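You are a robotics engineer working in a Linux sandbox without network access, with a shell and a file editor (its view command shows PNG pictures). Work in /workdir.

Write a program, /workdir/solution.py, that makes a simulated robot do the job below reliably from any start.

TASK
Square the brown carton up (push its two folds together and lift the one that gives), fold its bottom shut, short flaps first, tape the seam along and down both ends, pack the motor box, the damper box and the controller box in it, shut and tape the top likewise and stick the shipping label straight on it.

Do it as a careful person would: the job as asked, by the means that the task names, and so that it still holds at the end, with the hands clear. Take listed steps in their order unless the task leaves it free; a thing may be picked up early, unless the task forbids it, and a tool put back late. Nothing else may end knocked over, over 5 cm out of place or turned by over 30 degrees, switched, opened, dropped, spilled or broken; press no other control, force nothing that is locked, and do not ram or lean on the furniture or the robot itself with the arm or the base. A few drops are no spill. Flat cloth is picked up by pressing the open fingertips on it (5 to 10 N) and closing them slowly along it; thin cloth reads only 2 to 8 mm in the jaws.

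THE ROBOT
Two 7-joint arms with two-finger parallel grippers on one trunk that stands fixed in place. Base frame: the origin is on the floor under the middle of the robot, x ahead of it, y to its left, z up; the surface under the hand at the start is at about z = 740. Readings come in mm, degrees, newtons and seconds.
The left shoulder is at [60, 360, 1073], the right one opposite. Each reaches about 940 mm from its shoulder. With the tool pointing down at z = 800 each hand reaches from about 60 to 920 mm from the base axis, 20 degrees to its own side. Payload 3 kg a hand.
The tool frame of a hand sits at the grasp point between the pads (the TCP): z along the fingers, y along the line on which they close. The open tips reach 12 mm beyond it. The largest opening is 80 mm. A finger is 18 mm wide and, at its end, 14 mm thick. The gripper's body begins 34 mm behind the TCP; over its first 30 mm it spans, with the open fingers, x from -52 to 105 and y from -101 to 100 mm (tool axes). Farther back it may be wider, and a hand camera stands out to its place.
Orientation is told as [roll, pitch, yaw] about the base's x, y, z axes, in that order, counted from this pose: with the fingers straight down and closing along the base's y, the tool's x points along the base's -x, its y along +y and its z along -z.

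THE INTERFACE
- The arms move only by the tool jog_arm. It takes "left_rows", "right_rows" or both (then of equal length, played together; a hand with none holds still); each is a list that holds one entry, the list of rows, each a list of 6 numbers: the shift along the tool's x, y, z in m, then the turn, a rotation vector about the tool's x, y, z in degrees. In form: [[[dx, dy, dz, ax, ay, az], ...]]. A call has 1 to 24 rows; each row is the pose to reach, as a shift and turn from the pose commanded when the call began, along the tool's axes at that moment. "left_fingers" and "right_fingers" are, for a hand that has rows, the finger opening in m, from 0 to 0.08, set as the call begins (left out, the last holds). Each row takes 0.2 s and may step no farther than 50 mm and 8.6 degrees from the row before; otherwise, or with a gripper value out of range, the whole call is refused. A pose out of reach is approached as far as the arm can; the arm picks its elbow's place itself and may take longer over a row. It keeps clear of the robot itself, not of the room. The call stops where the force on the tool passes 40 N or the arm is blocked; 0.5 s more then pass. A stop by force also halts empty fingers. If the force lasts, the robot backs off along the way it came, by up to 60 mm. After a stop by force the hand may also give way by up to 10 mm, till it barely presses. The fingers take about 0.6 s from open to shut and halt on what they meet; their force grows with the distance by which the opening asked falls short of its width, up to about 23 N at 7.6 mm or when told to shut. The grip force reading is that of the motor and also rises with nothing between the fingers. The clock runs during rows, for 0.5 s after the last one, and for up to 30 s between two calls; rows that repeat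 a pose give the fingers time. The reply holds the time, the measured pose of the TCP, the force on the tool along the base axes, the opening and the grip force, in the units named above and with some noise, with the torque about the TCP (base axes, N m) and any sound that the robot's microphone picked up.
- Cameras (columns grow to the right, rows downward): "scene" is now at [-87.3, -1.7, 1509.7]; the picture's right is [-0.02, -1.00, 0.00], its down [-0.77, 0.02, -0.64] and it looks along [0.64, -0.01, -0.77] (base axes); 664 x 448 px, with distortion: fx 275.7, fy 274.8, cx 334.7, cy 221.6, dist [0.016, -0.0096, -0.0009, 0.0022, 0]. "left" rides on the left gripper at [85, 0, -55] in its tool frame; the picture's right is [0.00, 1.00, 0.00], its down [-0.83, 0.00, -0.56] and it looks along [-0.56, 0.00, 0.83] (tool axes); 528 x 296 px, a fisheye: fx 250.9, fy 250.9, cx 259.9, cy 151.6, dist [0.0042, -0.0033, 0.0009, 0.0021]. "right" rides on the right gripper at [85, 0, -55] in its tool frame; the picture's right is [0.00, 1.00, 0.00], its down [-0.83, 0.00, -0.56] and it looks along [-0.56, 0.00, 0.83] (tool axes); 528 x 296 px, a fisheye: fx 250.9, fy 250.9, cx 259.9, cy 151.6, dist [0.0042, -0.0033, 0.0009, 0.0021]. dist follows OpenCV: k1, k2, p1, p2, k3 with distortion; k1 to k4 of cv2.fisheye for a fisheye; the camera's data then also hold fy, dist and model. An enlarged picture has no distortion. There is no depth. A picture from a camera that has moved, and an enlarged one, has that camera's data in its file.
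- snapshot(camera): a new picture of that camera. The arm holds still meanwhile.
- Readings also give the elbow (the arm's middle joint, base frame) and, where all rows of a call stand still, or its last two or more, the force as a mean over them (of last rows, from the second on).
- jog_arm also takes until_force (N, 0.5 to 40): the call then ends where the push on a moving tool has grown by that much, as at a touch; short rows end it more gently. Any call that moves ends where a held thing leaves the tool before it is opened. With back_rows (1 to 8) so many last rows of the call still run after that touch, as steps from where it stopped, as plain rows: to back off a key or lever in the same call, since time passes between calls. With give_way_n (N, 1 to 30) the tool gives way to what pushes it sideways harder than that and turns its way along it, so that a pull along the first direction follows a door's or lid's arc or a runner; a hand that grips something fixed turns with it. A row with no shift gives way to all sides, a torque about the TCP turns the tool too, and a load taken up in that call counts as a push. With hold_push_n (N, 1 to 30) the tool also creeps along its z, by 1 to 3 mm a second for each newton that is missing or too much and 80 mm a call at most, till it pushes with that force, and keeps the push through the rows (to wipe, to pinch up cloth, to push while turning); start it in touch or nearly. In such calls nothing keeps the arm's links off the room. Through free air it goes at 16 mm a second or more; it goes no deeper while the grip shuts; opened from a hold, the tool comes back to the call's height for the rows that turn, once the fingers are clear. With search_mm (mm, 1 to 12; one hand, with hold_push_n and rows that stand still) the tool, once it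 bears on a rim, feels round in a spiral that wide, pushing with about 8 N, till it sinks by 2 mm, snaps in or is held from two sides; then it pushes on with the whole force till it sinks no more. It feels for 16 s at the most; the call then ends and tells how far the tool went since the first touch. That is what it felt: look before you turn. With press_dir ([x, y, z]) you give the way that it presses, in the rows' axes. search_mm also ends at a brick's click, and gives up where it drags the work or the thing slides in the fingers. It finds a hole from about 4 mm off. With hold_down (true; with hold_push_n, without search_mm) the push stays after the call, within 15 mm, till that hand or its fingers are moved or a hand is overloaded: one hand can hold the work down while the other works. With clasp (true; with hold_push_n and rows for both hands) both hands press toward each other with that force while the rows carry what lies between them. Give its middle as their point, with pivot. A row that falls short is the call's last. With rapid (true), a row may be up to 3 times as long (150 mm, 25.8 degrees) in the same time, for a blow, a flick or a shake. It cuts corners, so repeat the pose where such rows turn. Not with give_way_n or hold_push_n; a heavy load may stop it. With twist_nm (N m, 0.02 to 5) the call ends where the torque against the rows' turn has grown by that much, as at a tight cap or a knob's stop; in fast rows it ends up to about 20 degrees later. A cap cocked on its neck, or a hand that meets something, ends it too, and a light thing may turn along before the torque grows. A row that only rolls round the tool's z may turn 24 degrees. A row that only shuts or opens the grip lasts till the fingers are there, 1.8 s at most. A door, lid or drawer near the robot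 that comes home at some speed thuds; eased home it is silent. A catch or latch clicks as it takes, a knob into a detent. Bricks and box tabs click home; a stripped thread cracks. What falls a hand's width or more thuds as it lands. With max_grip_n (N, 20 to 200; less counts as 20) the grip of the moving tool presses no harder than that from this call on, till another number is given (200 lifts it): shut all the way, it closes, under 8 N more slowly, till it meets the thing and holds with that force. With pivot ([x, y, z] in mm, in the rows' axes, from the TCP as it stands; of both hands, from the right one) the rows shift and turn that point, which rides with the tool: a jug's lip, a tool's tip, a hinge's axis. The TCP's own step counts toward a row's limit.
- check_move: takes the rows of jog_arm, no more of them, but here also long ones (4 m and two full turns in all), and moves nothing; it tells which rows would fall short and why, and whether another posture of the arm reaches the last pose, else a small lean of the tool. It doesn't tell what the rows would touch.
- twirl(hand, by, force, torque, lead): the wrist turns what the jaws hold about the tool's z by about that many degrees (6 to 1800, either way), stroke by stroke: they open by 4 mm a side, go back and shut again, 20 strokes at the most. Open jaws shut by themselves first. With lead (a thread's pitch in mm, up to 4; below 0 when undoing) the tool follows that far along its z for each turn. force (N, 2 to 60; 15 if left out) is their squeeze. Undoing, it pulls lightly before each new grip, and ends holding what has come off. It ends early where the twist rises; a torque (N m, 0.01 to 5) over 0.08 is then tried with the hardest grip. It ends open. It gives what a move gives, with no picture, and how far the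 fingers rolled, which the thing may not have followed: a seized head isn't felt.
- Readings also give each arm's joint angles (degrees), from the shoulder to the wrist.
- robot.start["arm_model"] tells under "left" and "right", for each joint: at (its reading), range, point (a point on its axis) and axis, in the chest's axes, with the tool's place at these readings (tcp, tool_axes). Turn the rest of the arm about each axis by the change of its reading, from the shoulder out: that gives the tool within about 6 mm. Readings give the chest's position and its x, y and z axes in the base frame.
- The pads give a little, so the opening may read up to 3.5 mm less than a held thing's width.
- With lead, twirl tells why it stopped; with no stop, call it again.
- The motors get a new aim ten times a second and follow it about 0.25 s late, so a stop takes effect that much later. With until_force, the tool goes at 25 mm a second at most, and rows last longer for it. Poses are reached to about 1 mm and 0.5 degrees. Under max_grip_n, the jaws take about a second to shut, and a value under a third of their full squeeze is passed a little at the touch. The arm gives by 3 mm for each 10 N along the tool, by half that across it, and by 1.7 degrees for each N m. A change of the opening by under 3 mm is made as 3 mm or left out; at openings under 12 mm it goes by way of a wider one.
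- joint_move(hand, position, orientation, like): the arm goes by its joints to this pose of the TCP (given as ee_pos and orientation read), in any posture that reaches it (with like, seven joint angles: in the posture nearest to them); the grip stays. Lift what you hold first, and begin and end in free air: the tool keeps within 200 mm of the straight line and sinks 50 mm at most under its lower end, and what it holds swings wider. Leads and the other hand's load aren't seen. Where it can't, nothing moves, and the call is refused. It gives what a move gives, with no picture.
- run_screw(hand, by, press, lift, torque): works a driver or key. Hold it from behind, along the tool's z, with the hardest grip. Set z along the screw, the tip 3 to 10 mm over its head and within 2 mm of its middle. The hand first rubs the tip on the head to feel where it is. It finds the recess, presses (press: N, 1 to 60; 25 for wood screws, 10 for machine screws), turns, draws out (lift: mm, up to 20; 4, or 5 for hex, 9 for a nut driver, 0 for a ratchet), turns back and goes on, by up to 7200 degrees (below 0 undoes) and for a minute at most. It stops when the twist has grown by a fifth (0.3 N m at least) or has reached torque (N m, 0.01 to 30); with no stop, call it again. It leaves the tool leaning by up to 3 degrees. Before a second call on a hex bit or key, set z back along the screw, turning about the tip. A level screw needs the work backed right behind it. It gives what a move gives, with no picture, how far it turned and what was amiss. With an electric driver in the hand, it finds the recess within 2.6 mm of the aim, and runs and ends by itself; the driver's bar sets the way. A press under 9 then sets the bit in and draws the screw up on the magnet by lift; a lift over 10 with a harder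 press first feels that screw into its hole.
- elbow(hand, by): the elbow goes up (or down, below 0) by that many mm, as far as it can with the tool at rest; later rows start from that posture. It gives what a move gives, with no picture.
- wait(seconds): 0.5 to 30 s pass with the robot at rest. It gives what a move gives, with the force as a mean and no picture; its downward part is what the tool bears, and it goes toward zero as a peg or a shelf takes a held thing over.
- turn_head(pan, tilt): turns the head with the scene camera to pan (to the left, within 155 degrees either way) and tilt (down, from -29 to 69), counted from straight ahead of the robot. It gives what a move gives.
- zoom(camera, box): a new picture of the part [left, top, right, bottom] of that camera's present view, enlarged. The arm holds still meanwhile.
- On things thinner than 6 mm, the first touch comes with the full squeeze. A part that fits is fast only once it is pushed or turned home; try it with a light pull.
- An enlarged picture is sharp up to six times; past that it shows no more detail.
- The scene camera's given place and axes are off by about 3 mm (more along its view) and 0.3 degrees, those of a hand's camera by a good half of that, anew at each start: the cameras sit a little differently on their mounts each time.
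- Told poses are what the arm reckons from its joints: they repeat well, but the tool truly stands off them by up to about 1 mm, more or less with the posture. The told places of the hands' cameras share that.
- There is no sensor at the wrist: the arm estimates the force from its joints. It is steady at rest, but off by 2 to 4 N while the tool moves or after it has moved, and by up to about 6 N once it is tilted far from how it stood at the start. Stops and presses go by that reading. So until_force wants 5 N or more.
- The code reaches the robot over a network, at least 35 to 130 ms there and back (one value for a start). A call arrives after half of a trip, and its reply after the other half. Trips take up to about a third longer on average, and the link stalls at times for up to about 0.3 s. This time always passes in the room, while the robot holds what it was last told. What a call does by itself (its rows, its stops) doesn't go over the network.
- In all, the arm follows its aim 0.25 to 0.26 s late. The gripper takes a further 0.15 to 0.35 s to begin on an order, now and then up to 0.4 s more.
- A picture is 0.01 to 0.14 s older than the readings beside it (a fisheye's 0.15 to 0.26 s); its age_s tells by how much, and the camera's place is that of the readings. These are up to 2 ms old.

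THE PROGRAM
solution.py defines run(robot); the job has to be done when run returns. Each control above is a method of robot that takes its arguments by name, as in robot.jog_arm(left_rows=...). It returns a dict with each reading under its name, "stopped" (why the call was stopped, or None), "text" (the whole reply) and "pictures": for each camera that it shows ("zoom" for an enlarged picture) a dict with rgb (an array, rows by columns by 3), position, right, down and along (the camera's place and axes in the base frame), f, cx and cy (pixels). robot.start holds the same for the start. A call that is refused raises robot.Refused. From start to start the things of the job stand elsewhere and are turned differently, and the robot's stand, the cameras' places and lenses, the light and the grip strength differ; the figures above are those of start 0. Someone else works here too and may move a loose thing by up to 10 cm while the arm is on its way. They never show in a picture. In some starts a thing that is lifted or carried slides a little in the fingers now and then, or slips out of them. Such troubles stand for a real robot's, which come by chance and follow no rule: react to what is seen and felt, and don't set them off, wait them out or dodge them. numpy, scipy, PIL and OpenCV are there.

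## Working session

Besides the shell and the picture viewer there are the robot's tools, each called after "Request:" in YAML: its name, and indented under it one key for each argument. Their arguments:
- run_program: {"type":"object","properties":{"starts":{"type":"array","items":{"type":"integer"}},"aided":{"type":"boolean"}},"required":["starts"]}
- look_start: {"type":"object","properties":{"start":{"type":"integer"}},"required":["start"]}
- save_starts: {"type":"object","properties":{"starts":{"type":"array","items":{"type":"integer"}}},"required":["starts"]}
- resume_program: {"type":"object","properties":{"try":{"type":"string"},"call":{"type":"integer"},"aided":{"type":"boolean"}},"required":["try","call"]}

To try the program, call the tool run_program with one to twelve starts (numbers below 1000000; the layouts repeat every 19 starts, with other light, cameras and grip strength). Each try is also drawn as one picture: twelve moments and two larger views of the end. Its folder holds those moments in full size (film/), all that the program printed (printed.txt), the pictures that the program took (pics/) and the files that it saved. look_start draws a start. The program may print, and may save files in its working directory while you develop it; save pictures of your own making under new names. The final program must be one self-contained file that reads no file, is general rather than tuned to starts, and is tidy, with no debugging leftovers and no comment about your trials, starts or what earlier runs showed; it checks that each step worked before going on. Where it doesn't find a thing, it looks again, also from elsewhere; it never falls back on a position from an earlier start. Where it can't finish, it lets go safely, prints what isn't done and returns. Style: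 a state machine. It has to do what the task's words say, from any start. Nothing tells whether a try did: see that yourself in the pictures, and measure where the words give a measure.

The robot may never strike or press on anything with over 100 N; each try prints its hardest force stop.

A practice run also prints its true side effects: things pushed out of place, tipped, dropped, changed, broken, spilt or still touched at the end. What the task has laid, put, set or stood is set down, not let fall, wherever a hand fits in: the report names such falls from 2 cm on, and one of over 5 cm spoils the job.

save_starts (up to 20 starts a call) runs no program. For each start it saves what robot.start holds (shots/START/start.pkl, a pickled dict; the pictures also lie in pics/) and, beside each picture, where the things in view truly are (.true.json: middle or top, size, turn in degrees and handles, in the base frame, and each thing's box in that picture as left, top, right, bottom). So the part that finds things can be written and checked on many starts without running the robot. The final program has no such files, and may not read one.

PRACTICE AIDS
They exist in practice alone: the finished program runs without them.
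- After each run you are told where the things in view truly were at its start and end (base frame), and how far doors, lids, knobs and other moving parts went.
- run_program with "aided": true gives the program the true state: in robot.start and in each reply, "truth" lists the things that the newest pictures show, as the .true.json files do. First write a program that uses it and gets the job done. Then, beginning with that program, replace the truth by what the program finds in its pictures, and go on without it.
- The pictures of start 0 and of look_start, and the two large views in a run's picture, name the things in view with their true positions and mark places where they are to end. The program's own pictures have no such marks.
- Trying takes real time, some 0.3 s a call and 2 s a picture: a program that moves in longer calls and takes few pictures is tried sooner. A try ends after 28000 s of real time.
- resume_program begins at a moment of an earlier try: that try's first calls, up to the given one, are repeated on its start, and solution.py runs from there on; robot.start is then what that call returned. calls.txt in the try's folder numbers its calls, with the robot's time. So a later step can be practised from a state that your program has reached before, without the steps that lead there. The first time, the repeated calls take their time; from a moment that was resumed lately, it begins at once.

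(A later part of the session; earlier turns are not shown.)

```bash
cd /workdir && cat src/f_plans.py src/g_eyes.py
```

```text
# ---------------------------------------------------------------- choosing places

@dataclass
class Plan:
    """The telling poses of a piece of work, and the shapes that the carton takes in it."""
    moves: list
    shapes: list = field(default_factory=list)
    opening: float = 80
    margin: float = 25

    def points(self):
        return np.vstack([hand_points(pose, self.opening) for _, pose in self.moves]
                         + [shape.points() for shape in self.shapes])

    def rating(self, things, to_beat=-np.inf):
        """Above 0 the work can be done; at 40 the joints are at ease and the margin is kept."""
        rating = 40 * min(1, clearance(self.points(), things) / self.margin)
        for hand, pose in self.moves:
            if rating <= to_beat:
                break
            joints, marks = postures(hand, pose)
            if not len(marks):
                return -100
            wrist_room = clearance(wrist_points(hand, pose, joints[marks.argmax()]), things) - WRIST_RADIUS
            rating = min(rating, marks.max(), wrist_room)
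        return rating


def choose(options, plan_of, things, cost=lambda option: 0):
    """The option whose rating less its cost is highest, and that rating."""
    best, best_rating, best_score = None, -np.inf, -np.inf
    for option in sorted(options, key=cost):
        if 40 - cost(option) <= best_score:
            break
        rating = plan_of(option).rating(things, best_score + cost(option))
        if rating - cost(option) > best_score:
            best, best_rating, best_score = option, rating, rating - cost(option)
    return best, best_rating


def squaring_plan(carton):
    square = replace(carton, shear=85)
    moves = ([("right", raising_pose(carton, shear, push)) for shear, push in ((2, -14), (45, 0), (135, 0))]
             + [("left", backing_pose(carton, shear, 10)) for shear in (2, 90)]
             + [("left", lifting_pose(square, back)) for back in (0, 50)])
    return Plan(moves, [replace(carton, shear=shear) for shear in (2, 90, 115, 138)])


def folding_plan(site):
    cartons = replace(site, stance=BOTTOM_UP), replace(site, stance=UPRIGHT)
    moves = [(hand, short_flap_pose(carton, hand, *key))
             for carton in cartons for hand in HANDS for key in ((0, 100, 15, 20), (100, 52, 25))]
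    return Plan(moves + [("left", pinching_pose(carton, 50)) for carton in cartons], list(cartons))


def rolled_site(site, stance):
    return replace(site, stance=stance, yaw=min(site.yaw, 8))


def packing_carton(site):
    return replace(rolled_site(site, UPRIGHT), left=-40, right=-40)


def working_plan(site):
    """Taping, turning over and packing, which all happen at one place."""
    first, second = replace(site, stance=BOTTOM_UP), replace(site, stance=UPRIGHT)
    on_end, opened = rolled_site(site, ON_END), replace(rolled_site(site, UPRIGHT), left=-80, right=-80)
    moves = []
    for carton in (second, first):
        moves += [("right", taping_pose(carton, *key)) for key in
                  ((-160, -20, 45), (-130, -48, 70), (-120, 8, 50), (150, 35), (135, -50))]
        moves += [("left", pose) for pose in
                  (seam_holding_pose(carton, 0), side_holding_pose(carton, 0), pinching_pose(carton, 50))]
    for hand in HANDS:
        moves += [(hand, clasping_pose(carton, hand, roll, *key)) for key in ((0, 10), (20, 50))
                  for carton, roll in ((first, 0), (rolled_site(site, BOTTOM_UP), 90), (on_end, 0), (on_end, 90))]
        moves += [(hand, long_flap_pose(first, hand, 86)), (hand, long_flap_pose(opened, hand, -62)),
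                  (hand, spreading_pose(opened, hand, 80, 55))]
    moves += [("left", pinching_pose(replace(first, yaw=-45), 50))]
    return Plan(moves, [opened, on_end] + [replace(first, yaw=yaw) for yaw in (site.yaw, -10, -35, -60)])


def choose_sites(carton, bench, things):
    """Where to square the carton, where to tape it, and how to turn it for its short flaps."""
    options = [Carton(x, y, yaw, BOTTOM_UP) for x in np.arange(bench.front + 145, 680, 20)
               for y in range(-280, -60, 20) for yaw in range(10, 36, 5)]
    taping, taping_rating = choose(options, working_plan, things, lambda site: 0.02 * (site.y + 280))
    folding, folding_rating = choose([replace(taping, yaw=yaw) for yaw in (-35, -45, -55, -65, -75)],
                                     folding_plan, things, lambda site: -0.1 * site.yaw)
    options = [replace(carton, x=x, y=y, yaw=yaw) for x in np.arange(bench.front + 100, 680, 20)
               for y in range(-320, 20, 20) for yaw in (-105, -95, -85, -75)]
    squaring, squaring_rating = choose(
        options + [carton], squaring_plan, things,
        lambda site: 0.02 * (site.y + 320) + 0.02 * site.offset(carton) + 0.2 * abs(site.yaw - carton.yaw)
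        + 8 * (site is not carton))
    if min(taping_rating, folding_rating, squaring_rating) < -5:
        raise Trouble("there is no room to work on the table")
    return squaring, folding, taping


def choose_pressing(hand, way, things, spots):
    """Where on the flat carton a hand best presses to slide it, and how it is turned; and a rating."""
    def plan(option):
        return Plan([(hand, pressing_pose(carton, *option)) for carton in way], opening=0, margin=20)

    return choose(list(product(spots, range(0, 360, 30))), plan, things, lambda option: 5 * spots.index(option[0]))


def choose_tipping(carton, site, things):
    def plan(option):
        return Plan([("left", pose) for pose in tipping_way(carton, *option, site)[1:5]], opening=0, margin=40)

    options = product(product((0, -40, -80), (0, 30, 60)), (0, 20, 40))
    option, _ = choose(options, plan, things, lambda option: 0.1 * np.hypot(*option[0]) + 0.1 * option[1])
    return tipping_way(carton, *option, site)


def taking_plan(hand, box, hold):
    poses = [shifted(box_grip(box, *hold), lift * Z) for lift in (0, 45, 90)]
    return Plan([(hand, pose) for pose in poses], opening=jaw_opening(box), margin=12)


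def choose_taking(hand, box, things):
    """A hand's best hold on a box, by its middle if that will do: the box turned to suit, the hold and a rating."""
    options = [(turned, hold) for turned in box.quarter_turns() if turned.width < 72
               for hold in [(0, 0, 10), (0, turned.length / 2 - 14, 7)]
               + [(lean, 14 - turned.length / 2, 7) for lean in (0, 25, 45)]]
    (turned, hold), rating = choose(
        options, lambda option: taking_plan(hand, *option), things,
        lambda option: 0.1 * option[1][0] + 8 * bool(option[1][1]) + 12 * (option[0].width > option[0].length))
    return turned, hold, rating


def carrying_way(hand, box, spot, hold, things):
    """A hand's way with a box from over one place to over another, high enough for what lies between."""
    grip = box_grip(box, *hold)
    for lift in (70, 110, 200, 280):
        start, end = shifted(grip, lift * Z), shifted(box_grip(spot, *hold), lift * Z)
        way = [start] + swinging(hand, start, end, grip)
        hands = [hand_points(between(a, b, share)) for a, b in zip(way, way[1:]) for share in (0, 0.5)]
        boxes = [box.toward(spot, share).points() + lift * Z for share in np.linspace(0, 1, 13)]
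        if clearance(np.vstack(hands + boxes), things) > 10:
            break
    return way


def bump(pose, opening, things):
    """A post at the place where a hand that was stopped most likely met something."""
    x, y, z = min(hand_points(pose, opening), key=lambda point: clearance(point[None], things))
    return Block(x, y, 0, 10, 10, z - TABLE + 10)


def jaw_opening(box):
    return min(80, box.width + 22)


def packing_grip(name, box, carton, things):
    """The right hand's best hold on a box that is to be packed: the box turned to suit, and a rating."""
    def plan(turned):
        pose = box_grip(turned, *BERTHS[name].hold)
        poses = [pose, shifted(pose, 95 * Z)] + packing_way(name, turned, carton)[:4]
        return Plan([("right", pose) for pose in poses], opening=jaw_opening(box), margin=12)

    return choose(box.lengthwise(), plan, things + [carton])


def choose_raking(box, bench, things, least):
    """The shortest push after which the jaws get at a box: the hand, its hold, the box before and after; or None."""
    def jaw_room(goal):
        grips = [box_grip(turned) for turned in replace(box, x=goal.x, y=goal.y).lengthwise()]
        return max(clearance(hand_points(grip, jaw_opening(box)), things) for grip in grips)

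    room = min(0, clearance(box.points(), things))
    pushes = [(start, start.moved(way * start.e)) for way in range(30, 160, 15) for start in box.quarter_turns()]
    pushes = [(start, goal) for start, goal in pushes if bench.holds(goal) and all(
        clearance(start.toward(goal, share).points(), things) > room + 8 * share for share in (0.3, 0.6, 1))]
    holds = [(lean, aside, 0) for lean in (0, 15, 30, 42) for aside in (0, 10, -10)]
    holds += [(0, 0, twist) for twist in (45, 90, 135, 180, -45, -90, -135)]
    for start, goal in sorted(pushes, key=lambda push: -min(12, jaw_room(push[1]))):
        def plan(option):
            hand, hold = option
            poses = [raking_pose(start, *hold, 4, back) for back in (60, 30, 0)]
            poses += [raking_pose(start.toward(goal, share), *hold) for share in (0.5, 1)]
            return Plan([(hand, pose) for pose in poses], opening=0, margin=10)

        option, rating = choose(product(HANDS, holds), plan, things,
                                lambda option: np.abs(option[1]) @ (0.1, 0.4, 0) + 6 * bool(option[1][2]))
        if rating > least:
            return *option, start, goal
    return None


def choose_pinch(label, things):
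    def plan(pinch):
        keys = (40, 3), (90, 20), (48, 150)
        return Plan([("right", peeling_pose(label, pinch, *key)) for key in keys], opening=36, margin=15)

    options = [Pinch(pitch, *way) for pitch in (45, 52, 60) for way in ((1, 0), (-1, 0), (-1, 30))]
    return choose(options, plan, things, lambda pinch: 0.8 * (pinch.pitch - 45) + 0.5 * pinch.slew)[0]


# ---------------------------------------------------------------- seeing

CAMERA_PLACE = np.array([85.0, 0, -55])
CAMERA_AXES = np.array([[0, 1, 0], [-0.827, 0, -0.562], [-0.562, 0, 0.827]])
CARTON, TAPE, GUN, LABEL = "carton", "tape", "tape gun", "shipping label"

# Hue, its tolerance and least strength, counted from the colour of the table.
TINTS = {CARTON: (-58, 11, 0.24), TAPE: (-60, 9, 0.6), GUN: (-8, 13, 0.5), "motor box": (133, 22, 0.25),
         "damper box": (-80, 10, 0.48), "controller box": (-143, 22, 0.33)}


class Lost(Trouble):
    """A thing is not where it was looked for."""


class Moved(Trouble):
    """A thing was found elsewhere than the plan had it."""


class View:
    """A picture without distortion, and where it was taken from."""

    def __init__(self, picture, table_tint=None):
        self.origin = np.array(picture["position"])
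        self.axes = np.array([picture["right"], picture["down"], picture["along"]])
        self.f, self.centre = picture["f"], np.array([picture["cx"], picture["cy"]])
        levels = np.log(cv2.GaussianBlur(picture["rgb"].astype(np.float32), (0, 0), 0.8) + 4)
        self.light = levels[..., 1]
        self.pixels = np.dstack(np.indices(self.light.shape)[::-1])
        tint = levels[..., [0, 2]] - levels[..., [1]]
        self.table_tint = self.find_table_tint(tint) if table_tint is None else table_tint
        red, blue = np.moveaxis(tint - self.table_tint, 2, 0)
        self.hue, self.strength = np.degrees(np.arctan2(blue, red)), np.hypot(red, blue)

    def find_table_tint(self, tint):
        """Of the greys at table height the table's is the bluest."""
        greys = tint[self.within((400, 800), (-600, 200)) & (np.abs(tint).max(2) < 0.3)]
        if len(greys) < 500:
            raise Lost("the table is not in view")
        blueness = greys[:, 1] - greys[:, 0]
        return np.median(greys[np.abs(blueness - np.percentile(blueness, 75)) < 0.04], axis=0)

    def project(self, points):
        rays = (points - self.origin) @ self.axes.T
        return rays[..., :2] / np.maximum(rays[..., 2:], 5) * self.f + self.centre

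    def lift(self, pixels, up=0):
        """The points at a height over the table that pixels show."""
        rays = (pixels - self.centre) / self.f @ self.axes[:2] + self.axes[2]
        return self.origin + rays * (TABLE + up - self.origin[2]) / np.minimum(rays[..., 2:], -1e-3)

    def within(self, xs, ys, up=0):
        x, y, _ = np.moveaxis(self.lift(self.pixels, up), 2, 0)
        return (x > xs[0]) & (x < xs[1]) & (y > ys[0]) & (y < ys[1])

    def scale(self, point):
        return self.f / ((point - self.origin) @ self.axes[2])

    def cover(self, solids):
        """The pixels that some convex solids would cover."""
        mask = np.zeros(self.light.shape, np.uint8)
        for solid in solids:
            cv2.fillConvexPoly(mask, cv2.convexHull((self.project(solid) * 16).astype(np.int32)), 1, shift=4)
        return mask

    def tinted(self, name):
        hue, tolerance, strength = TINTS[name]
        return (np.abs(wrap(self.hue - hue)) < tolerance) & (self.strength > strength)

    def table(self):
        return self.strength < 0.05

    def white(self):
        return (self.strength < 0.22) & (self.light > np.percentile(self.light[self.table()], 60) + 0.25)

    def clue(self, name, where=True, convex=False):
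        """For each pixel: 1 where it shows the thing, -1 where it does not, 0 where it may hide it."""
        if name == LABEL:
            return np.where(closed(self.white() & where, 5), 1, -1).astype(np.float32)
        own, plain = self.tinted(name), self.strength < TINTS[name][2]
        own &= where
        if convex or name in BOX_SIZES:
            own = filled(own & largest_patch(closed(opened(own, 2), self.f // 25)))
            plain |= self.tinted(CARTON) & ~self.tinted(TAPE)
        return np.where(own, 1, np.where(plain, -1, 0)).astype(np.float32)

    def carton_clue(self, expected):
        """Tape may be on the carton or on a roll beside it; what is packed or stuck on is part of the carton."""
        clue = self.clue(CARTON, convex=expected.sealed)
        if expected.stance == UPRIGHT:
            clue[binary_fill_holes(clue > 0)] = 1
        if not expected.sealed:
            clue[opened(self.tinted(TAPE), 5)] = 0
        return clue


def closed(mask, size):
    return cv2.morphologyEx(mask.astype(np.uint8), cv2.MORPH_CLOSE, np.ones((int(size),) * 2)) > 0


def opened(mask, size):
    return cv2.morphologyEx(mask.astype(np.uint8), cv2.MORPH_OPEN, np.ones((int(size),) * 2)) > 0


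def largest_patch(mask):
    _, patches, stats, _ = cv2.connectedComponentsWithStats(mask.astype(np.uint8), connectivity=4)
    return patches == 1 + stats[1:, cv2.CC_STAT_AREA].argmax() if len(stats) > 1 else mask


def filled(mask):
    hull = np.zeros(mask.shape, np.uint8)
    if mask.any():
        cv2.fillConvexPoly(hull, cv2.convexHull(cv2.findNonZero(mask.astype(np.uint8))), 1)
    return hull > 0


class Fit:
    """Matches a thing's outline to the clues in some views."""

    def __init__(self, name, views, clues=None):
        self.name, self.views = name, views
        self.clues = [cv2.GaussianBlur(clue, (0, 0), 1.2) for clue in clues or [view.clue(name) for view in views]]

    def score(self, thing):
        solids = thing.solids()
        return sum(float(cv2.multiply(clue, view.cover(solids), dtype=cv2.CV_32F).sum())
                   for view, clue in zip(self.views, self.clues))

    def improve(self, thing, steps, halvings):
        """Pattern search over some of a thing's fields."""
        best = self.score(thing)
        for scale in 0.5 ** np.arange(halvings + 1):
            for _ in range(12):
                before = best
                for (name, step), sign in product(steps.items(), (1, -1)):
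                    trial = replace(thing, **{name: getattr(thing, name) + sign * step * scale})
                    score = self.score(trial)
                    if score > best + 2 * step * scale:
                        thing, best = trial, score
                if best == before:
                    break
        return thing

    def best(self, guesses, steps, halvings):
        rough = [self.improve(guess, steps, 1) for guess in guesses]
        return self.improve(max(rough, key=self.score), steps, halvings)

    def match(self, thing):
        """The share of the telling pixels in and near the outline that agree with it, in the worst view."""
        shares = []
        for view, clue in zip(self.views, self.clues):
            cover = view.cover(thing.solids())
            near = cv2.dilate(cover, np.ones((3, 3)), iterations=int(np.sqrt(cover.sum()) / 12)) > cover
            inside = clue[cover > 0]
            agreed, against = (inside > 0.3).sum(), (inside < -0.3).sum() + (clue[near] > 0.3).sum()
            shares.append(agreed / max(agreed + against, 0.3 * cover.sum(), 1))
        return min(shares)

    def checked(self, thing, least):
        if self.match(thing) < least:
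            raise Lost(f"the {self.name} is not to be seen")
        return thing


def density(view, mask, size):
    """The share of a mask in a square of some size on the table, round each pixel."""
    return cv2.blur(mask.astype(np.float32), (int(size * view.scale(np.array([600, -150, TABLE]))),) * 2)


def peak(view, values, up):
    return view.lift(view.pixels.reshape(-1, 2)[values.argmax()], up)[:2]


def see_bench(view):
    table = opened(view.table() & ~view.white() & view.within((200, 1100), (-800, 500)), 3)
    table &= largest_patch(closed(table | opened(view.tinted(CARTON), 9), 7))
    x, y, _ = view.lift(view.pixels[table]).T
    front, left = np.percentile(x, 0.3) - 2, np.percentile(y, 99.7) + 4
    white = opened(view.white(), 3)
    border = white & ~np.roll(white, -1, axis=0) & np.roll(view.table() & ~white, -4, axis=0)
    foot = view.lift(view.pixels[border & view.within((front + 300, front + 600), (left - 780, left - 220))])
    if len(foot) < 50:
        raise Lost("the leaflet is not to be seen")
    lines = [(yaw, depth) for yaw in np.arange(-15, 15.5, 1) for depth in (foot @ heading(yaw))[::5]]
    yaw, depth = max(lines, key=lambda line: (np.abs(foot @ heading(line[0]) - line[1]) < 4).sum())
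    ends = np.percentile(foot[np.abs(foot @ heading(yaw) - depth) < 5] @ heading(yaw + 90), (1, 99))
    middle = depth * heading(yaw) + ends.mean() * heading(yaw + 90)
    return Bench(front, left, Block(*middle[:2], yaw, 0, max(420, 830 - np.ptp(ends)), 265))


def on_bench(view, bench, up):
    return view.within((bench.front - 40, bench.front + 560), (bench.left - 980, bench.left + 110), up)


def spot(name, view, bench):
    """Find the gun, the label or a box anywhere on the table."""
    clue = view.clue(name, on_bench(view, bench, 30))
    if name == LABEL:
        dark = view.light < np.median(view.light[view.table()]) - 0.4
        place = peak(view, density(view, clue > 0, 65) ** 2 * density(view, dark & view.table(), 150), 75)
        guesses = [Label(*place, yaw) for yaw in (140, 180, 220)]
    elif name == GUN:
        place = peak(view, density(view, clue > 0, 65), 55)
        guesses = [Gun(*(place - along * heading(yaw)[:2]), yaw) for yaw in range(-60, 61, 30) for along in (36, -89)]
    else:
        place = peak(view, density(view, clue > 0, 70), 25)
        guesses = [Block(*place, yaw, *BOX_SIZES[name]) for yaw in (0, 45, 90, 135)]
    fit = Fit(name, [view], [clue])
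    steps = dict(x=8, y=8, yaw=10)
    thing = fit.best(guesses, steps, 3)
    if fit.match(thing) < 0.75:
        thing = fit.best(thing.guises(), steps, 3)
    return fit.checked(thing, 0.5)


def see(name, view, expected):
    """Measure the gun, the label or a box from near by."""
    near = view.within((expected.x - 200, expected.x + 200), (expected.y - 110, expected.y + 110), 40)
    fit = Fit(name, [view], [view.clue(name, near)])
    fits = [fit.best([replace(guise, yaw=guise.yaw + angle) for angle in (0, -15, 15)], dict(x=4, y=4, yaw=4), 4)
            for guise in expected.guises()]
    return fit.checked(max(fits, key=fit.score), 0.75)


def spot_carton(view, bench, expected):
    """Find the carton anywhere on the table, in one of some expected shapes."""
    card = opened(view.tinted(CARTON) & ~view.tinted(TAPE), 3)
    patch = largest_patch(card & on_bench(view, bench, 0))
    if patch.sum() < 500:
        raise Lost("the carton is not to be seen")
    guesses = []
    for carton, angle in product(expected, (0, -30, 30)):
        carton = replace(carton, yaw=carton.yaw + angle)
        outline = carton.blocks()[0]
        shift = view.lift(view.pixels[patch].mean(0), outline.height / 2) - outline.at()
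        guesses.append(carton.moved(shift))
    fit = Fit(CARTON, [view], [view.carton_clue(expected[-1])])
    return fit.checked(fit.best(guesses, dict(x=16, y=16, yaw=8), 3), 0.7)


def see_carton(views, expected):
    """Measure the carton from two sides; it should be much like one of those expected."""
    fit = Fit(CARTON, views, [view.carton_clue(expected[-1]) for view in views])
    steps = dict(x=6, y=6, yaw=3)
    carton = fit.best(expected, steps, 1)
    if carton.shear > 2 and carton.stance != ON_END:
        steps["shear"] = 4
    if carton.stance in (BOTTOM_UP, UPRIGHT) and not carton.sealed:
        steps.update(left=8, right=8)
        for flap in ("left", "right", "near", "far"):
            carton = max((replace(carton, **{flap: getattr(carton, flap) + change}) for change in range(-90, 91, 15)),
                         key=lambda trial: fit.score(trial) - 8 * abs(getattr(trial, flap) - getattr(carton, flap)))
    return fit.checked(fit.improve(carton, steps, 4), 0.85)


def see_tape(views, carton):
    """Whether tape covers the seam, the near end in the first view and the far end in the last.

    Each stretch of it is redder than the card beside it.
    """
    def redness(view, along, across, up):
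        patch = view.cover([carton.spread(grid(along, across, carton.rim + np.array(up)))]) > 0
        return np.median(view.strength[patch] * cos(view.hue[patch])) if patch.any() else np.nan

    def taped(view, along, up):
        bare = np.mean([redness(view, along, across, up) for across in ((36, 60), (-60, -36))])
        return redness(view, along, (-8, 8), up) > bare + 0.08

    seam = all(any(taped(view, (along, along + 20), (2,)) for view in views) for along in range(-100, 100, 20))
    return seam and all(taped(view, (end * (LONG / 2 + CARD),), up)
                        for view, end in ((views[0], -1), (views[-1], 1)) for up in ((-12, -24), (-24, -36)))


def see_label(views, carton):
    """Measure the label on top of the carton, if it is there."""
    tops = [view.cover(carton.part(0, 0, LONG + 10, SHORT + 20, 0, carton.rim).solids()) > 0 for view in views]
    fit = Fit(LABEL, views, [np.where(filled(opened(view.white() & top, 3)), 1, -1).astype(np.float32)
                             for view, top in zip(views, tops)])
    label = fit.improve(stuck_label(carton), dict(x=8, y=8, yaw=4), 4)
    return label if fit.match(label) > 0.6 else None


def see_packed(name, views, carton):
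    """Whether a few square centimetres of a box's colour show in the carton's mouth."""
    mouth = carton.part(0, 0, LONG, SHORT, 0, carton.rim).solids()
    return any((opened(view.tinted(name), 3) * view.cover(mouth)).sum() > 300 * view.scale(carton.at(up=50)) ** 2
               for view in views)


class Eyes:
    """Takes enlarged pictures of places in the room."""

    def __init__(self, robot, arms):
        self.robot, self.arms = robot, arms
        self.cameras = robot.start["pictures"]
        self.table_tints = {}
        self.scene_error = np.zeros(3)

    def close_up(self, name, point, radius):
        camera = self.cameras[name]
        if name in HANDS:
            origin, axes = self.arms.pose(name)
            ray = CAMERA_AXES @ (axes.T @ (point - origin) - CAMERA_PLACE)
            pixel = unit(ray[:2]) * np.arccos(unit(ray)[2])
            reach = radius / np.linalg.norm(ray)
        else:
            ray = np.array([camera["right"], camera["down"], camera["along"]]) @ (point - camera["position"])
            pixel, reach = ray[:2] / ray[2], radius / ray[2]
        corners = camera["f"] * (pixel + [[-reach], [reach]]) + (camera["cx"], camera["cy"])
        box = np.clip(corners, 0, np.array(camera["rgb"].shape[1::-1]) - 1)
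        picture = self.robot.zoom(camera=name, box=box.astype(int).ravel().tolist())["pictures"]["zoom"]
        view = View(picture, self.table_tints.get(name))
        self.table_tints[name] = view.table_tint
        if name == "scene":
            view.origin -= self.scene_error
        return view

    def overview(self):
        return self.close_up("scene", np.array([620, -180, TABLE]), 450)
```

```bash
cd /workdir && sed -n 1,400p src/h_job.py
```

```text
# ---------------------------------------------------------------- the job

STEPS = ["square the carton", "fold the bottom shut", "tape the bottom", "turn the carton upright",
         *[f"pack the {name}" for name in BOX_SIZES], "fold the top shut", "tape the top", "stick the label on"]
TRIES = 12


class Job:
    """The state machine. Each state is a method that ends with a look at the work; what is seen picks the next."""

    def __init__(self, robot):
        self.robot = robot
        self.arms = Arms(robot)
        self.eyes = Eyes(robot, self.arms)
        self.bench = None
        self.carton = Carton(0, 0, -95, LYING, 2)
        self.outcome = None
        self.things, self.bumps, self.views = {}, [], []
        self.squaring_site = self.folding_site = self.taping_site = self.gun_home = None
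        self.ways_back = {}
        self.tries, self.jammed, self.gun_away = 0, False, False
        self.done = set()

    def run(self, state):
        visits = Counter()
        while state and visits[state, len(self.done)] < TRIES:
            visits[state, len(self.done)] += 1
            self.tries = visits[state, len(self.done)]
            try:
                state()
                state = self.next_state()
            except Exception as trouble:
                print(f"{state.__name__}: {trouble}")
                if isinstance(trouble, Slip):
                    self.ways_back = {}
                self.let_go()
                state = self.next_state() if isinstance(trouble, Moved) else self.survey
        self.let_go()
        missing = [step for step in STEPS if step not in self.done]
        print("Not done: " + ", ".join(missing) if missing else "All done.")

    def next_state(self):
        carton = self.carton
        if self.gun_away:
            return self.return_gun
        if "tape the top" in self.done:
            if "stick the label on" in self.done:
                return None
            return self.rub_label if see_label(self.views, carton) else self.lay_label
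        if self.boxes_in(self.needed_room()):
            return self.clear_table
        if carton.stance == LYING:
            if abs(carton.shear - 90) < 14:
                self.done.add("square the carton")
                return self.stand_carton
            return self.square if self.can_square() else self.slide_carton
        if carton.stance == UPRIGHT:
            self.done.add("turn the carton upright")
            if self.loose_boxes():
                return self.spread_flaps if max(carton.left, carton.right) > -28 else self.pack
        elif "tape the bottom" in self.done:
            return self.roll_over
        if min(carton.near, carton.far) < 60:
            if self.jammed or max(carton.left, carton.right) > 7:
                return self.spread_flaps if self.stands_at(self.taping_site) else self.turn_for_long_flaps
            if min(carton.left, carton.right) < -22:
                return self.raise_flaps
            return self.fold_short_flaps if self.stands_at(self.folding_site) else self.turn_for_short_flaps
        if min(carton.left, carton.right) < 32:
            return self.fold_long_flaps if self.stands_at(self.taping_site) else self.turn_for_long_flaps
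        self.done.add("fold the top shut" if carton.stance == UPRIGHT else "fold the bottom shut")
        return self.tape

    def stands_at(self, site):
        return self.carton.offset(site) < 18 and abs(self.carton.yaw - site.yaw) < 5

    def can_square(self):
        things = self.obstacles(*BOX_SIZES)
        return squaring_plan(self.carton).rating(things) > min(20, squaring_plan(self.squaring_site).rating(things) - 8)

    def loose_boxes(self):
        return [name for name in BOX_SIZES if f"pack the {name}" not in self.done]

    def boxes_in(self, room):
        return [name for name in BOX_SIZES if name in self.things and self.things[name].distance(room) < 12]

    def needed_room(self):
        return self.squaring_room() if self.carton.stance == LYING else self.working_room()

    def working_room(self):
        """The room near the table that taping, turning over and packing will take."""
        points = np.vstack([working_plan(self.taping_site).points(), hand_points(gun_grip(self.gun_home), 50)])
        return points[points[:, 2] < TABLE + 70]

    def squaring_room(self):
        """The room near the table that sliding the flat carton, squaring it and standing it up will take."""
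        carton = self.carton
        site = carton if carton.shear > 20 or self.can_square() else self.squaring_site
        standing = replace(site, stance=BOTTOM_UP, shear=90)
        points = [standing.toward(self.folding_site, share).points() for share in (0, 0.5, 1)]
        points += [carton.toward(site, share).points() for share in (0, 0.33, 0.67)]
        if "square the carton" in self.done or abs(carton.shear - 90) < 14:
            points += [hand_points(lifting_pose(carton, back)) for back in (0, 50)]
        else:
            points.append(squaring_plan(site).points())
        points = np.vstack(points)
        return points[points[:, 2] < TABLE + 70]

    def obstacles(self, *without):
        return [self.bench, *self.bumps] + [thing for name, thing in self.things.items() if name not in without]

    # ------------------------------------------------------------ getting there and away

    def safe_height(self):
        top = max(carton.blocks()[0].height for carton in self.shapes()[:2])
        return TABLE + max(260, top + 90)

    def overheads(self, hand, pose):
        """Poses at a safe height over another, drawn in towards the shoulder more and more."""
        high = shifted(pose, Z * max(0, self.safe_height() - hand_points(pose)[:, 2].min()))
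        inward = heading(bearing(SHOULDER[hand] - pose[0]))
        options = [shifted(high, inward * way) for way in range(0, 260, 25)]
        return [option for option in options
                if Plan([(hand, option)], margin=80).rating([self.bench], 10) > 10] or options

    def approach(self, hand, pose, then=None):
        self.arms.travel(hand, self.overheads(hand, pose)[::2], then or pose)

    def innermost_first(self, point):
        """The order in which the hands can take up places on either side of a point."""
        return sorted(HANDS, key=lambda hand: SIDE[hand] * (self.arms.aim[hand][0] - point)[1])

    def approach_both(self, pose_of, first, then):
        for hand in self.innermost_first(self.carton.at()):
            self.approach(hand, pose_of(self.carton, hand, *first), pose_of(self.carton, hand, *then))

    def rise(self, *hands):
        """Lift hands out of the work."""
        ways = {}
        for hand in hands:
            pose, top = self.arms.aim[hand], self.overheads(hand, self.arms.aim[hand])[0]
            ways[hand] = [shifted(pose, Z * (top[0] - pose[0])[2] * 0.6), top]
        self.arms.glide(**ways)

    def put_back(self, hand):
        if hand in self.ways_back:
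            self.ways_back[hand]()
            del self.ways_back[hand]

    def withdraw(self, hand):
        point, axes = self.arms.aim[hand]
        if point[2] < self.safe_height() - 1:
            self.arms.grip(hand, self.arms.width(hand) + 20)
            if axes[2, 2] > -0.7:
                self.arms.shift(hand, -50 * axes[:, 2], step=15)
            self.rise(hand)

    def let_go(self):
        """Put back what is held, open the hands and take them to rest. A hindered hand tries again after the other."""
        for last_try, hand in product((False, True), ("right", "left")):
            for step in (self.put_back, self.withdraw, self.arms.rest):
                try:
                    step(hand)
                except (Trouble, self.robot.Refused) as trouble:
                    print(f"letting go: {trouble}")
                    if last_try or isinstance(trouble, Slip):
                        self.ways_back.pop(hand, None)
                    if not last_try:
                        break

    # ------------------------------------------------------------ looking

    def view(self, hand, point, distance, azimuths, pulls=(0, 60, 120)):
        """Bring a hand's camera over a point, as near to the first of some sides as suits the arm."""
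        def pose(azimuth, pull, sink):
            inward = heading(bearing(SHOULDER[hand] - point))
            return viewing_pose(point + pull * inward, distance - sink, azimuth)

        (azimuth, pull, sink), _ = choose(
            list(product(azimuths, pulls, (0, 60))), lambda option: Plan([(hand, pose(*option))]), [self.bench],
            lambda option: 0.25 * abs(option[0] - azimuths[0]) + 0.2 * (option[1] + option[2]))
        self.arms.travel(hand, [pose(azimuth + SIDE[hand] * more, pull, sink) for more in (0, 15, 30)])

    def overviews(self):
        """Views of the table: the scene camera's and, as long as more are wanted, the hands'."""
        self.arms.rest(*HANDS)
        yield self.eyes.overview()
        for hand, ahead, across in (("left", 200, 180), ("right", 250, 600), ("right", 200, 300)):
            point = np.array([self.bench.front + ahead, self.bench.left - across, TABLE])
            self.view(hand, point, 520, [SIDE[hand] * side for side in (100, 130, 160)])
            picture = self.eyes.close_up(hand, point, 420)
            self.arms.rest(hand)
            yield picture

    def look_round(self):
        """Find the carton and the loose things, wherever they are. What has stayed put is known better already."""
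        wanted = [CARTON, GUN, LABEL] + self.loose_boxes()
        for picture in self.overviews():
            self.bench = self.bench or see_bench(picture)
            for name in list(wanted):
                try:
                    if name == CARTON:
                        self.carton, self.outcome = spot_carton(picture, self.bench, self.shapes()), None
                    else:
                        seen = spot(name, picture, self.bench)
                        if name not in self.things or seen.offset(self.things[name]) > 15:
                            self.things[name] = seen
                    wanted.remove(name)
                except Lost:
                    pass
            if not wanted:
                break
        if self.carton.stance == UPRIGHT:
            wanted += self.boxes_in(self.carton.spread(grid(range(-80, 81, 20), (-40, 0, 40), (10,))))
        self.things = {name: thing for name, thing in self.things.items() if name not in wanted}
        if CARTON in wanted or wanted and self.taping_site is None:
            raise Lost("not to be found: " + ", ".join(wanted))

    def found(self, name):
        if name not in self.things:
            raise Lost(f"the {name} is not to be found")
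        return self.things[name]

    def shapes(self):
        """What the carton may be like: as the work in hand is to leave it, or as it was last seen."""
        shapes = [self.outcome, self.carton] if self.outcome else [self.carton]
        if self.carton.stance == LYING:
            shapes += [replace(self.carton, shear=shear) for shear in (2, 25, 45, 65, 88) if shear != self.carton.shear]
        return shapes

    def look_at_carton(self):
        """Measure the carton with both hand cameras."""
        outline = self.shapes()[0].blocks()[0]
        middle = outline.at(up=outline.height / 2)
        for hand in self.innermost_first(middle):
            self.view(hand, middle, 440, [SIDE[hand] * side for side in (100, 115, 130, 145, 85)])
        self.views = [self.eyes.close_up(hand, middle, 240) for hand in HANDS]
        self.carton, self.outcome = see_carton(self.views, self.shapes()), None

    def look_down_at(self, hand, name, pose):
        """Measure a thing from above the pose that is to take it."""
        hover = shifted(pose, 150 * Z)
        self.approach(hand, hover, pose)
        self.arms.move(hand, hover, grip=80)
        expected = self.things[name]
        picture = self.eyes.close_up(hand, expected.at(up=40), 190 if name == GUN else 110)
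        self.things[name] = seen = see(name, picture, expected)
        if seen.offset(expected) > 20 or abs(seen.yaw - expected.yaw) > 15:
            raise Moved(f"the {name} has moved")
        return seen

    # ------------------------------------------------------------ boxes

    def reach_for(self, name, hand, pose, opening):
        """Go the last of the way to a box warily. A place where the hand is stopped is avoided from then on."""
        try:
            self.arms.move(hand, pose, step=8, mode=WARY)
        except Trouble:
            self.bumps.append(bump(self.arms.aim[hand], opening, self.obstacles(name) + [self.carton]))
            raise

    def take_box(self, hand, name, box, hold):
        self.things[name] = box
        box = self.look_down_at(hand, name, box_grip(box, *hold))
        grip = box_grip(box, *hold)
        self.arms.move(hand, shifted(grip, 40 * Z), grip=jaw_opening(box))
        self.reach_for(name, hand, grip, jaw_opening(box))
        if not -11 < self.arms.grip(hand, 0) - box.width < 7:
            raise Trouble(f"the {name} is not in the hand")
        return grip

    def release_box(self, hand, box):
        self.arms.grip(hand, box.width + 13)
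        self.arms.shift(hand, 20 * Z, step=8)
        self.bumps = []

    def park(self, names, room):
        """Move one of some boxes, or else one that hems them in, out of the room that is needed now."""
        span = range(-100, 101, 25)
        near = np.vstack([self.things[name].spread(grid(span, span, (0,))) for name in names])
        neighbours = [name for name in self.boxes_in(near) if name not in names]
        for least, (boxes, kept_free) in product((16, 4), ((names, room), (neighbours, np.vstack([room, near])))):
            if (any(self.carry_off(name, kept_free, least) for name in boxes)
                    or any(self.nudge(name, least) for name in boxes)):
                return
        raise Trouble("a box is hemmed in")

    def carry_off(self, name, room, least):
        """Carry a box out of some room, if that can be done; best to where it is handy later."""
        things = self.obstacles(name) + [self.carton]
        ways = [(hand, *choose_taking(hand, self.things[name], things)) for hand in ("right", "left")]
        ways = sorted((way for way in ways if way[3] > least), key=lambda way: -min(25, way[3]))
        later = np.vstack([room, self.working_room()])
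        demands = (later, 25, 42, True), (later, 16, 30, True), (later, 16, 30, False), (room, 10, 30, False)
        for demand, (hand, box, hold, _) in product(demands, ways):
            spot = self.free_spot(name, hand, box, hold, *demand)
            if spot:
                self.carry(name, hand, box, hold, spot)
                return True
        return False

    def free_spot(self, name, hand, box, hold, room, least, apart, handy):
        bench, things = self.bench, self.obstacles(name) + [self.carton]
        packing = packing_carton(self.taping_site), self.obstacles(name)
        working_room = self.working_room()
        others = [self.things[other] for other in BOX_SIZES if other in self.things and other != name]
        spots = [replace(box, x=x, y=y, yaw=yaw) for x in bench.front + np.arange(40, 420, 15)
                 for y in bench.left - np.arange(30, 880, 15) for yaw in range(-135, 181, 45)
                 if hand == "right" or y > -150]
        spots.sort(key=lambda spot: spot.offset(box) + 0.2 * abs(wrap(spot.yaw - box.yaw)))
        for spot in spots:
            outline = spot.points()
            if not (bench.holds(spot) and spot.distance(room) > 22 and clearance(outline, others) > apart
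                    and clearance(outline, things) > 14):
                continue
            then_standing = [self.folding_site] if spot.distance(working_room) < 12 else []
            if (taking_plan(hand, spot, hold).rating(things + then_standing, least) > least
                    and (not handy or packing_grip(name, spot, *packing)[1] > 22)
                    and Plan([(hand, pose) for pose in carrying_way(hand, box, spot, hold, things)]).rating([], 0) > 0):
                return spot
        return None

    def carry(self, name, hand, box, hold, spot):
        self.arms.rest(OTHER[hand])
        grip = self.take_box(hand, name, box, hold)
        spot = self.things[name].toward(spot, 1)
        way = carrying_way(hand, self.things[name], spot, hold, self.obstacles(name) + [self.carton])
        goal = box_grip(spot, *hold)
        self.ways_back[hand] = lambda: self.arms.move(hand, way[0], grip, step=15)
        self.arms.move(hand, *way, shifted(goal, 20 * Z), step=25)
        self.ways_back = {}
        self.arms.lower(hand, goal)
        self.release_box(hand, spot)
        self.things[name] = spot
        self.rise(hand)

    def nudge(self, name, least):
        """Push a box that the jaws cannot get at away from what hems it in, if that can be done."""
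        arms = self.arms
        raking = choose_raking(self.things[name], self.bench, self.obstacles(name) + [self.carton], least)
        if raking is None:
            return False
        hand, hold, start, goal = raking
        arms.rest(OTHER[hand])
        error = self.look_down_at(hand, name, raking_pose(start, *hold)).at() - start.at()
        start, goal = start.moved(error), goal.moved(error)
        arms.move(hand, raking_pose(start, *hold, 4, 60), grip=0)
        self.reach_for(name, hand, raking_pose(start, *hold, 4), 0)
        self.reach_for(name, hand, raking_pose(goal, *hold), 0)
        arms.move(hand, raking_pose(goal, *hold, 5), raking_pose(goal, *hold, 5, 40), step=10)
        self.things[name] = replace(self.things[name], x=goal.x, y=goal.y)
        self.rise(hand)
        self.look_down_at(hand, name, raking_pose(goal, *hold))
        return True

    # ------------------------------------------------------------ states

    def survey(self):
        """Find everything anew. The first time, true the scene camera by the hands' and share out the table."""
        self.look_round()
        rough = self.carton
        self.look_at_carton()
        if self.taping_site is None:
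            self.eyes.scene_error += np.clip(rough.at(SHORT / 2) - self.carton.at(SHORT / 2), -20, 20)
            carton, self.bench, self.things = self.carton, None, {}
            self.look_round()
            self.carton, self.gun_home = carton, self.things[GUN]
            self.squaring_site, self.folding_site, self.taping_site = choose_sites(
                carton, self.bench, self.obstacles(*BOX_SIZES))

    def clear_table(self):
        room = self.needed_room()
        self.park(self.boxes_in(room), room)
        if not self.boxes_in(room):
            self.look_at_carton()

    def slide_carton(self):
        """Bring the flat carton to where both hands can get at its folds; one hand only if the other cannot reach."""
        arms, carton, site, things = self.arms, self.carton, self.squaring_site, self.obstacles()
        way = [carton.toward(site, share) for share in (0, 0.33, 0.67, 1)]
        holds = {"left": choose_pressing("left", way, things, [(-75, -25), (-40, -40), (-60, -90), (0, -90)]),
                 "right": choose_pressing("right", way, things, [(215, -25), (185, 25)])}
        if min(rating for _, rating in holds.values()) < 8:
            way = [carton.moved(share * (site.at(SHORT / 2) - carton.at(SHORT / 2))) for share in (0, 0.4, 0.8)]
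            holds = {"right": choose_pressing("right", way, things, [(75, -25), (120, -25)])}
            arms.rest("left")

        def pressing(*keys):
            return {hand: [pressing_pose(place, *hold, up) for place, up in keys] for hand, (hold, _) in holds.items()}

        for hand in self.innermost_first(carton.at(SHORT / 2)):
            if hand in holds:
                self.approach(hand, *pressing((carton, 0))[hand])
        arms.glide(**pressing((carton, 80), (carton, 12)), grip=0)
        arms.glide(**pressing((carton, -5)), step=4)
        self.outcome = way[-1]
        arms.glide(**pressing(*[(place, -5) for place in way[1:]]), step=7, swing=2)
        arms.glide(**pressing((way[-1], 15)), step=6)
```

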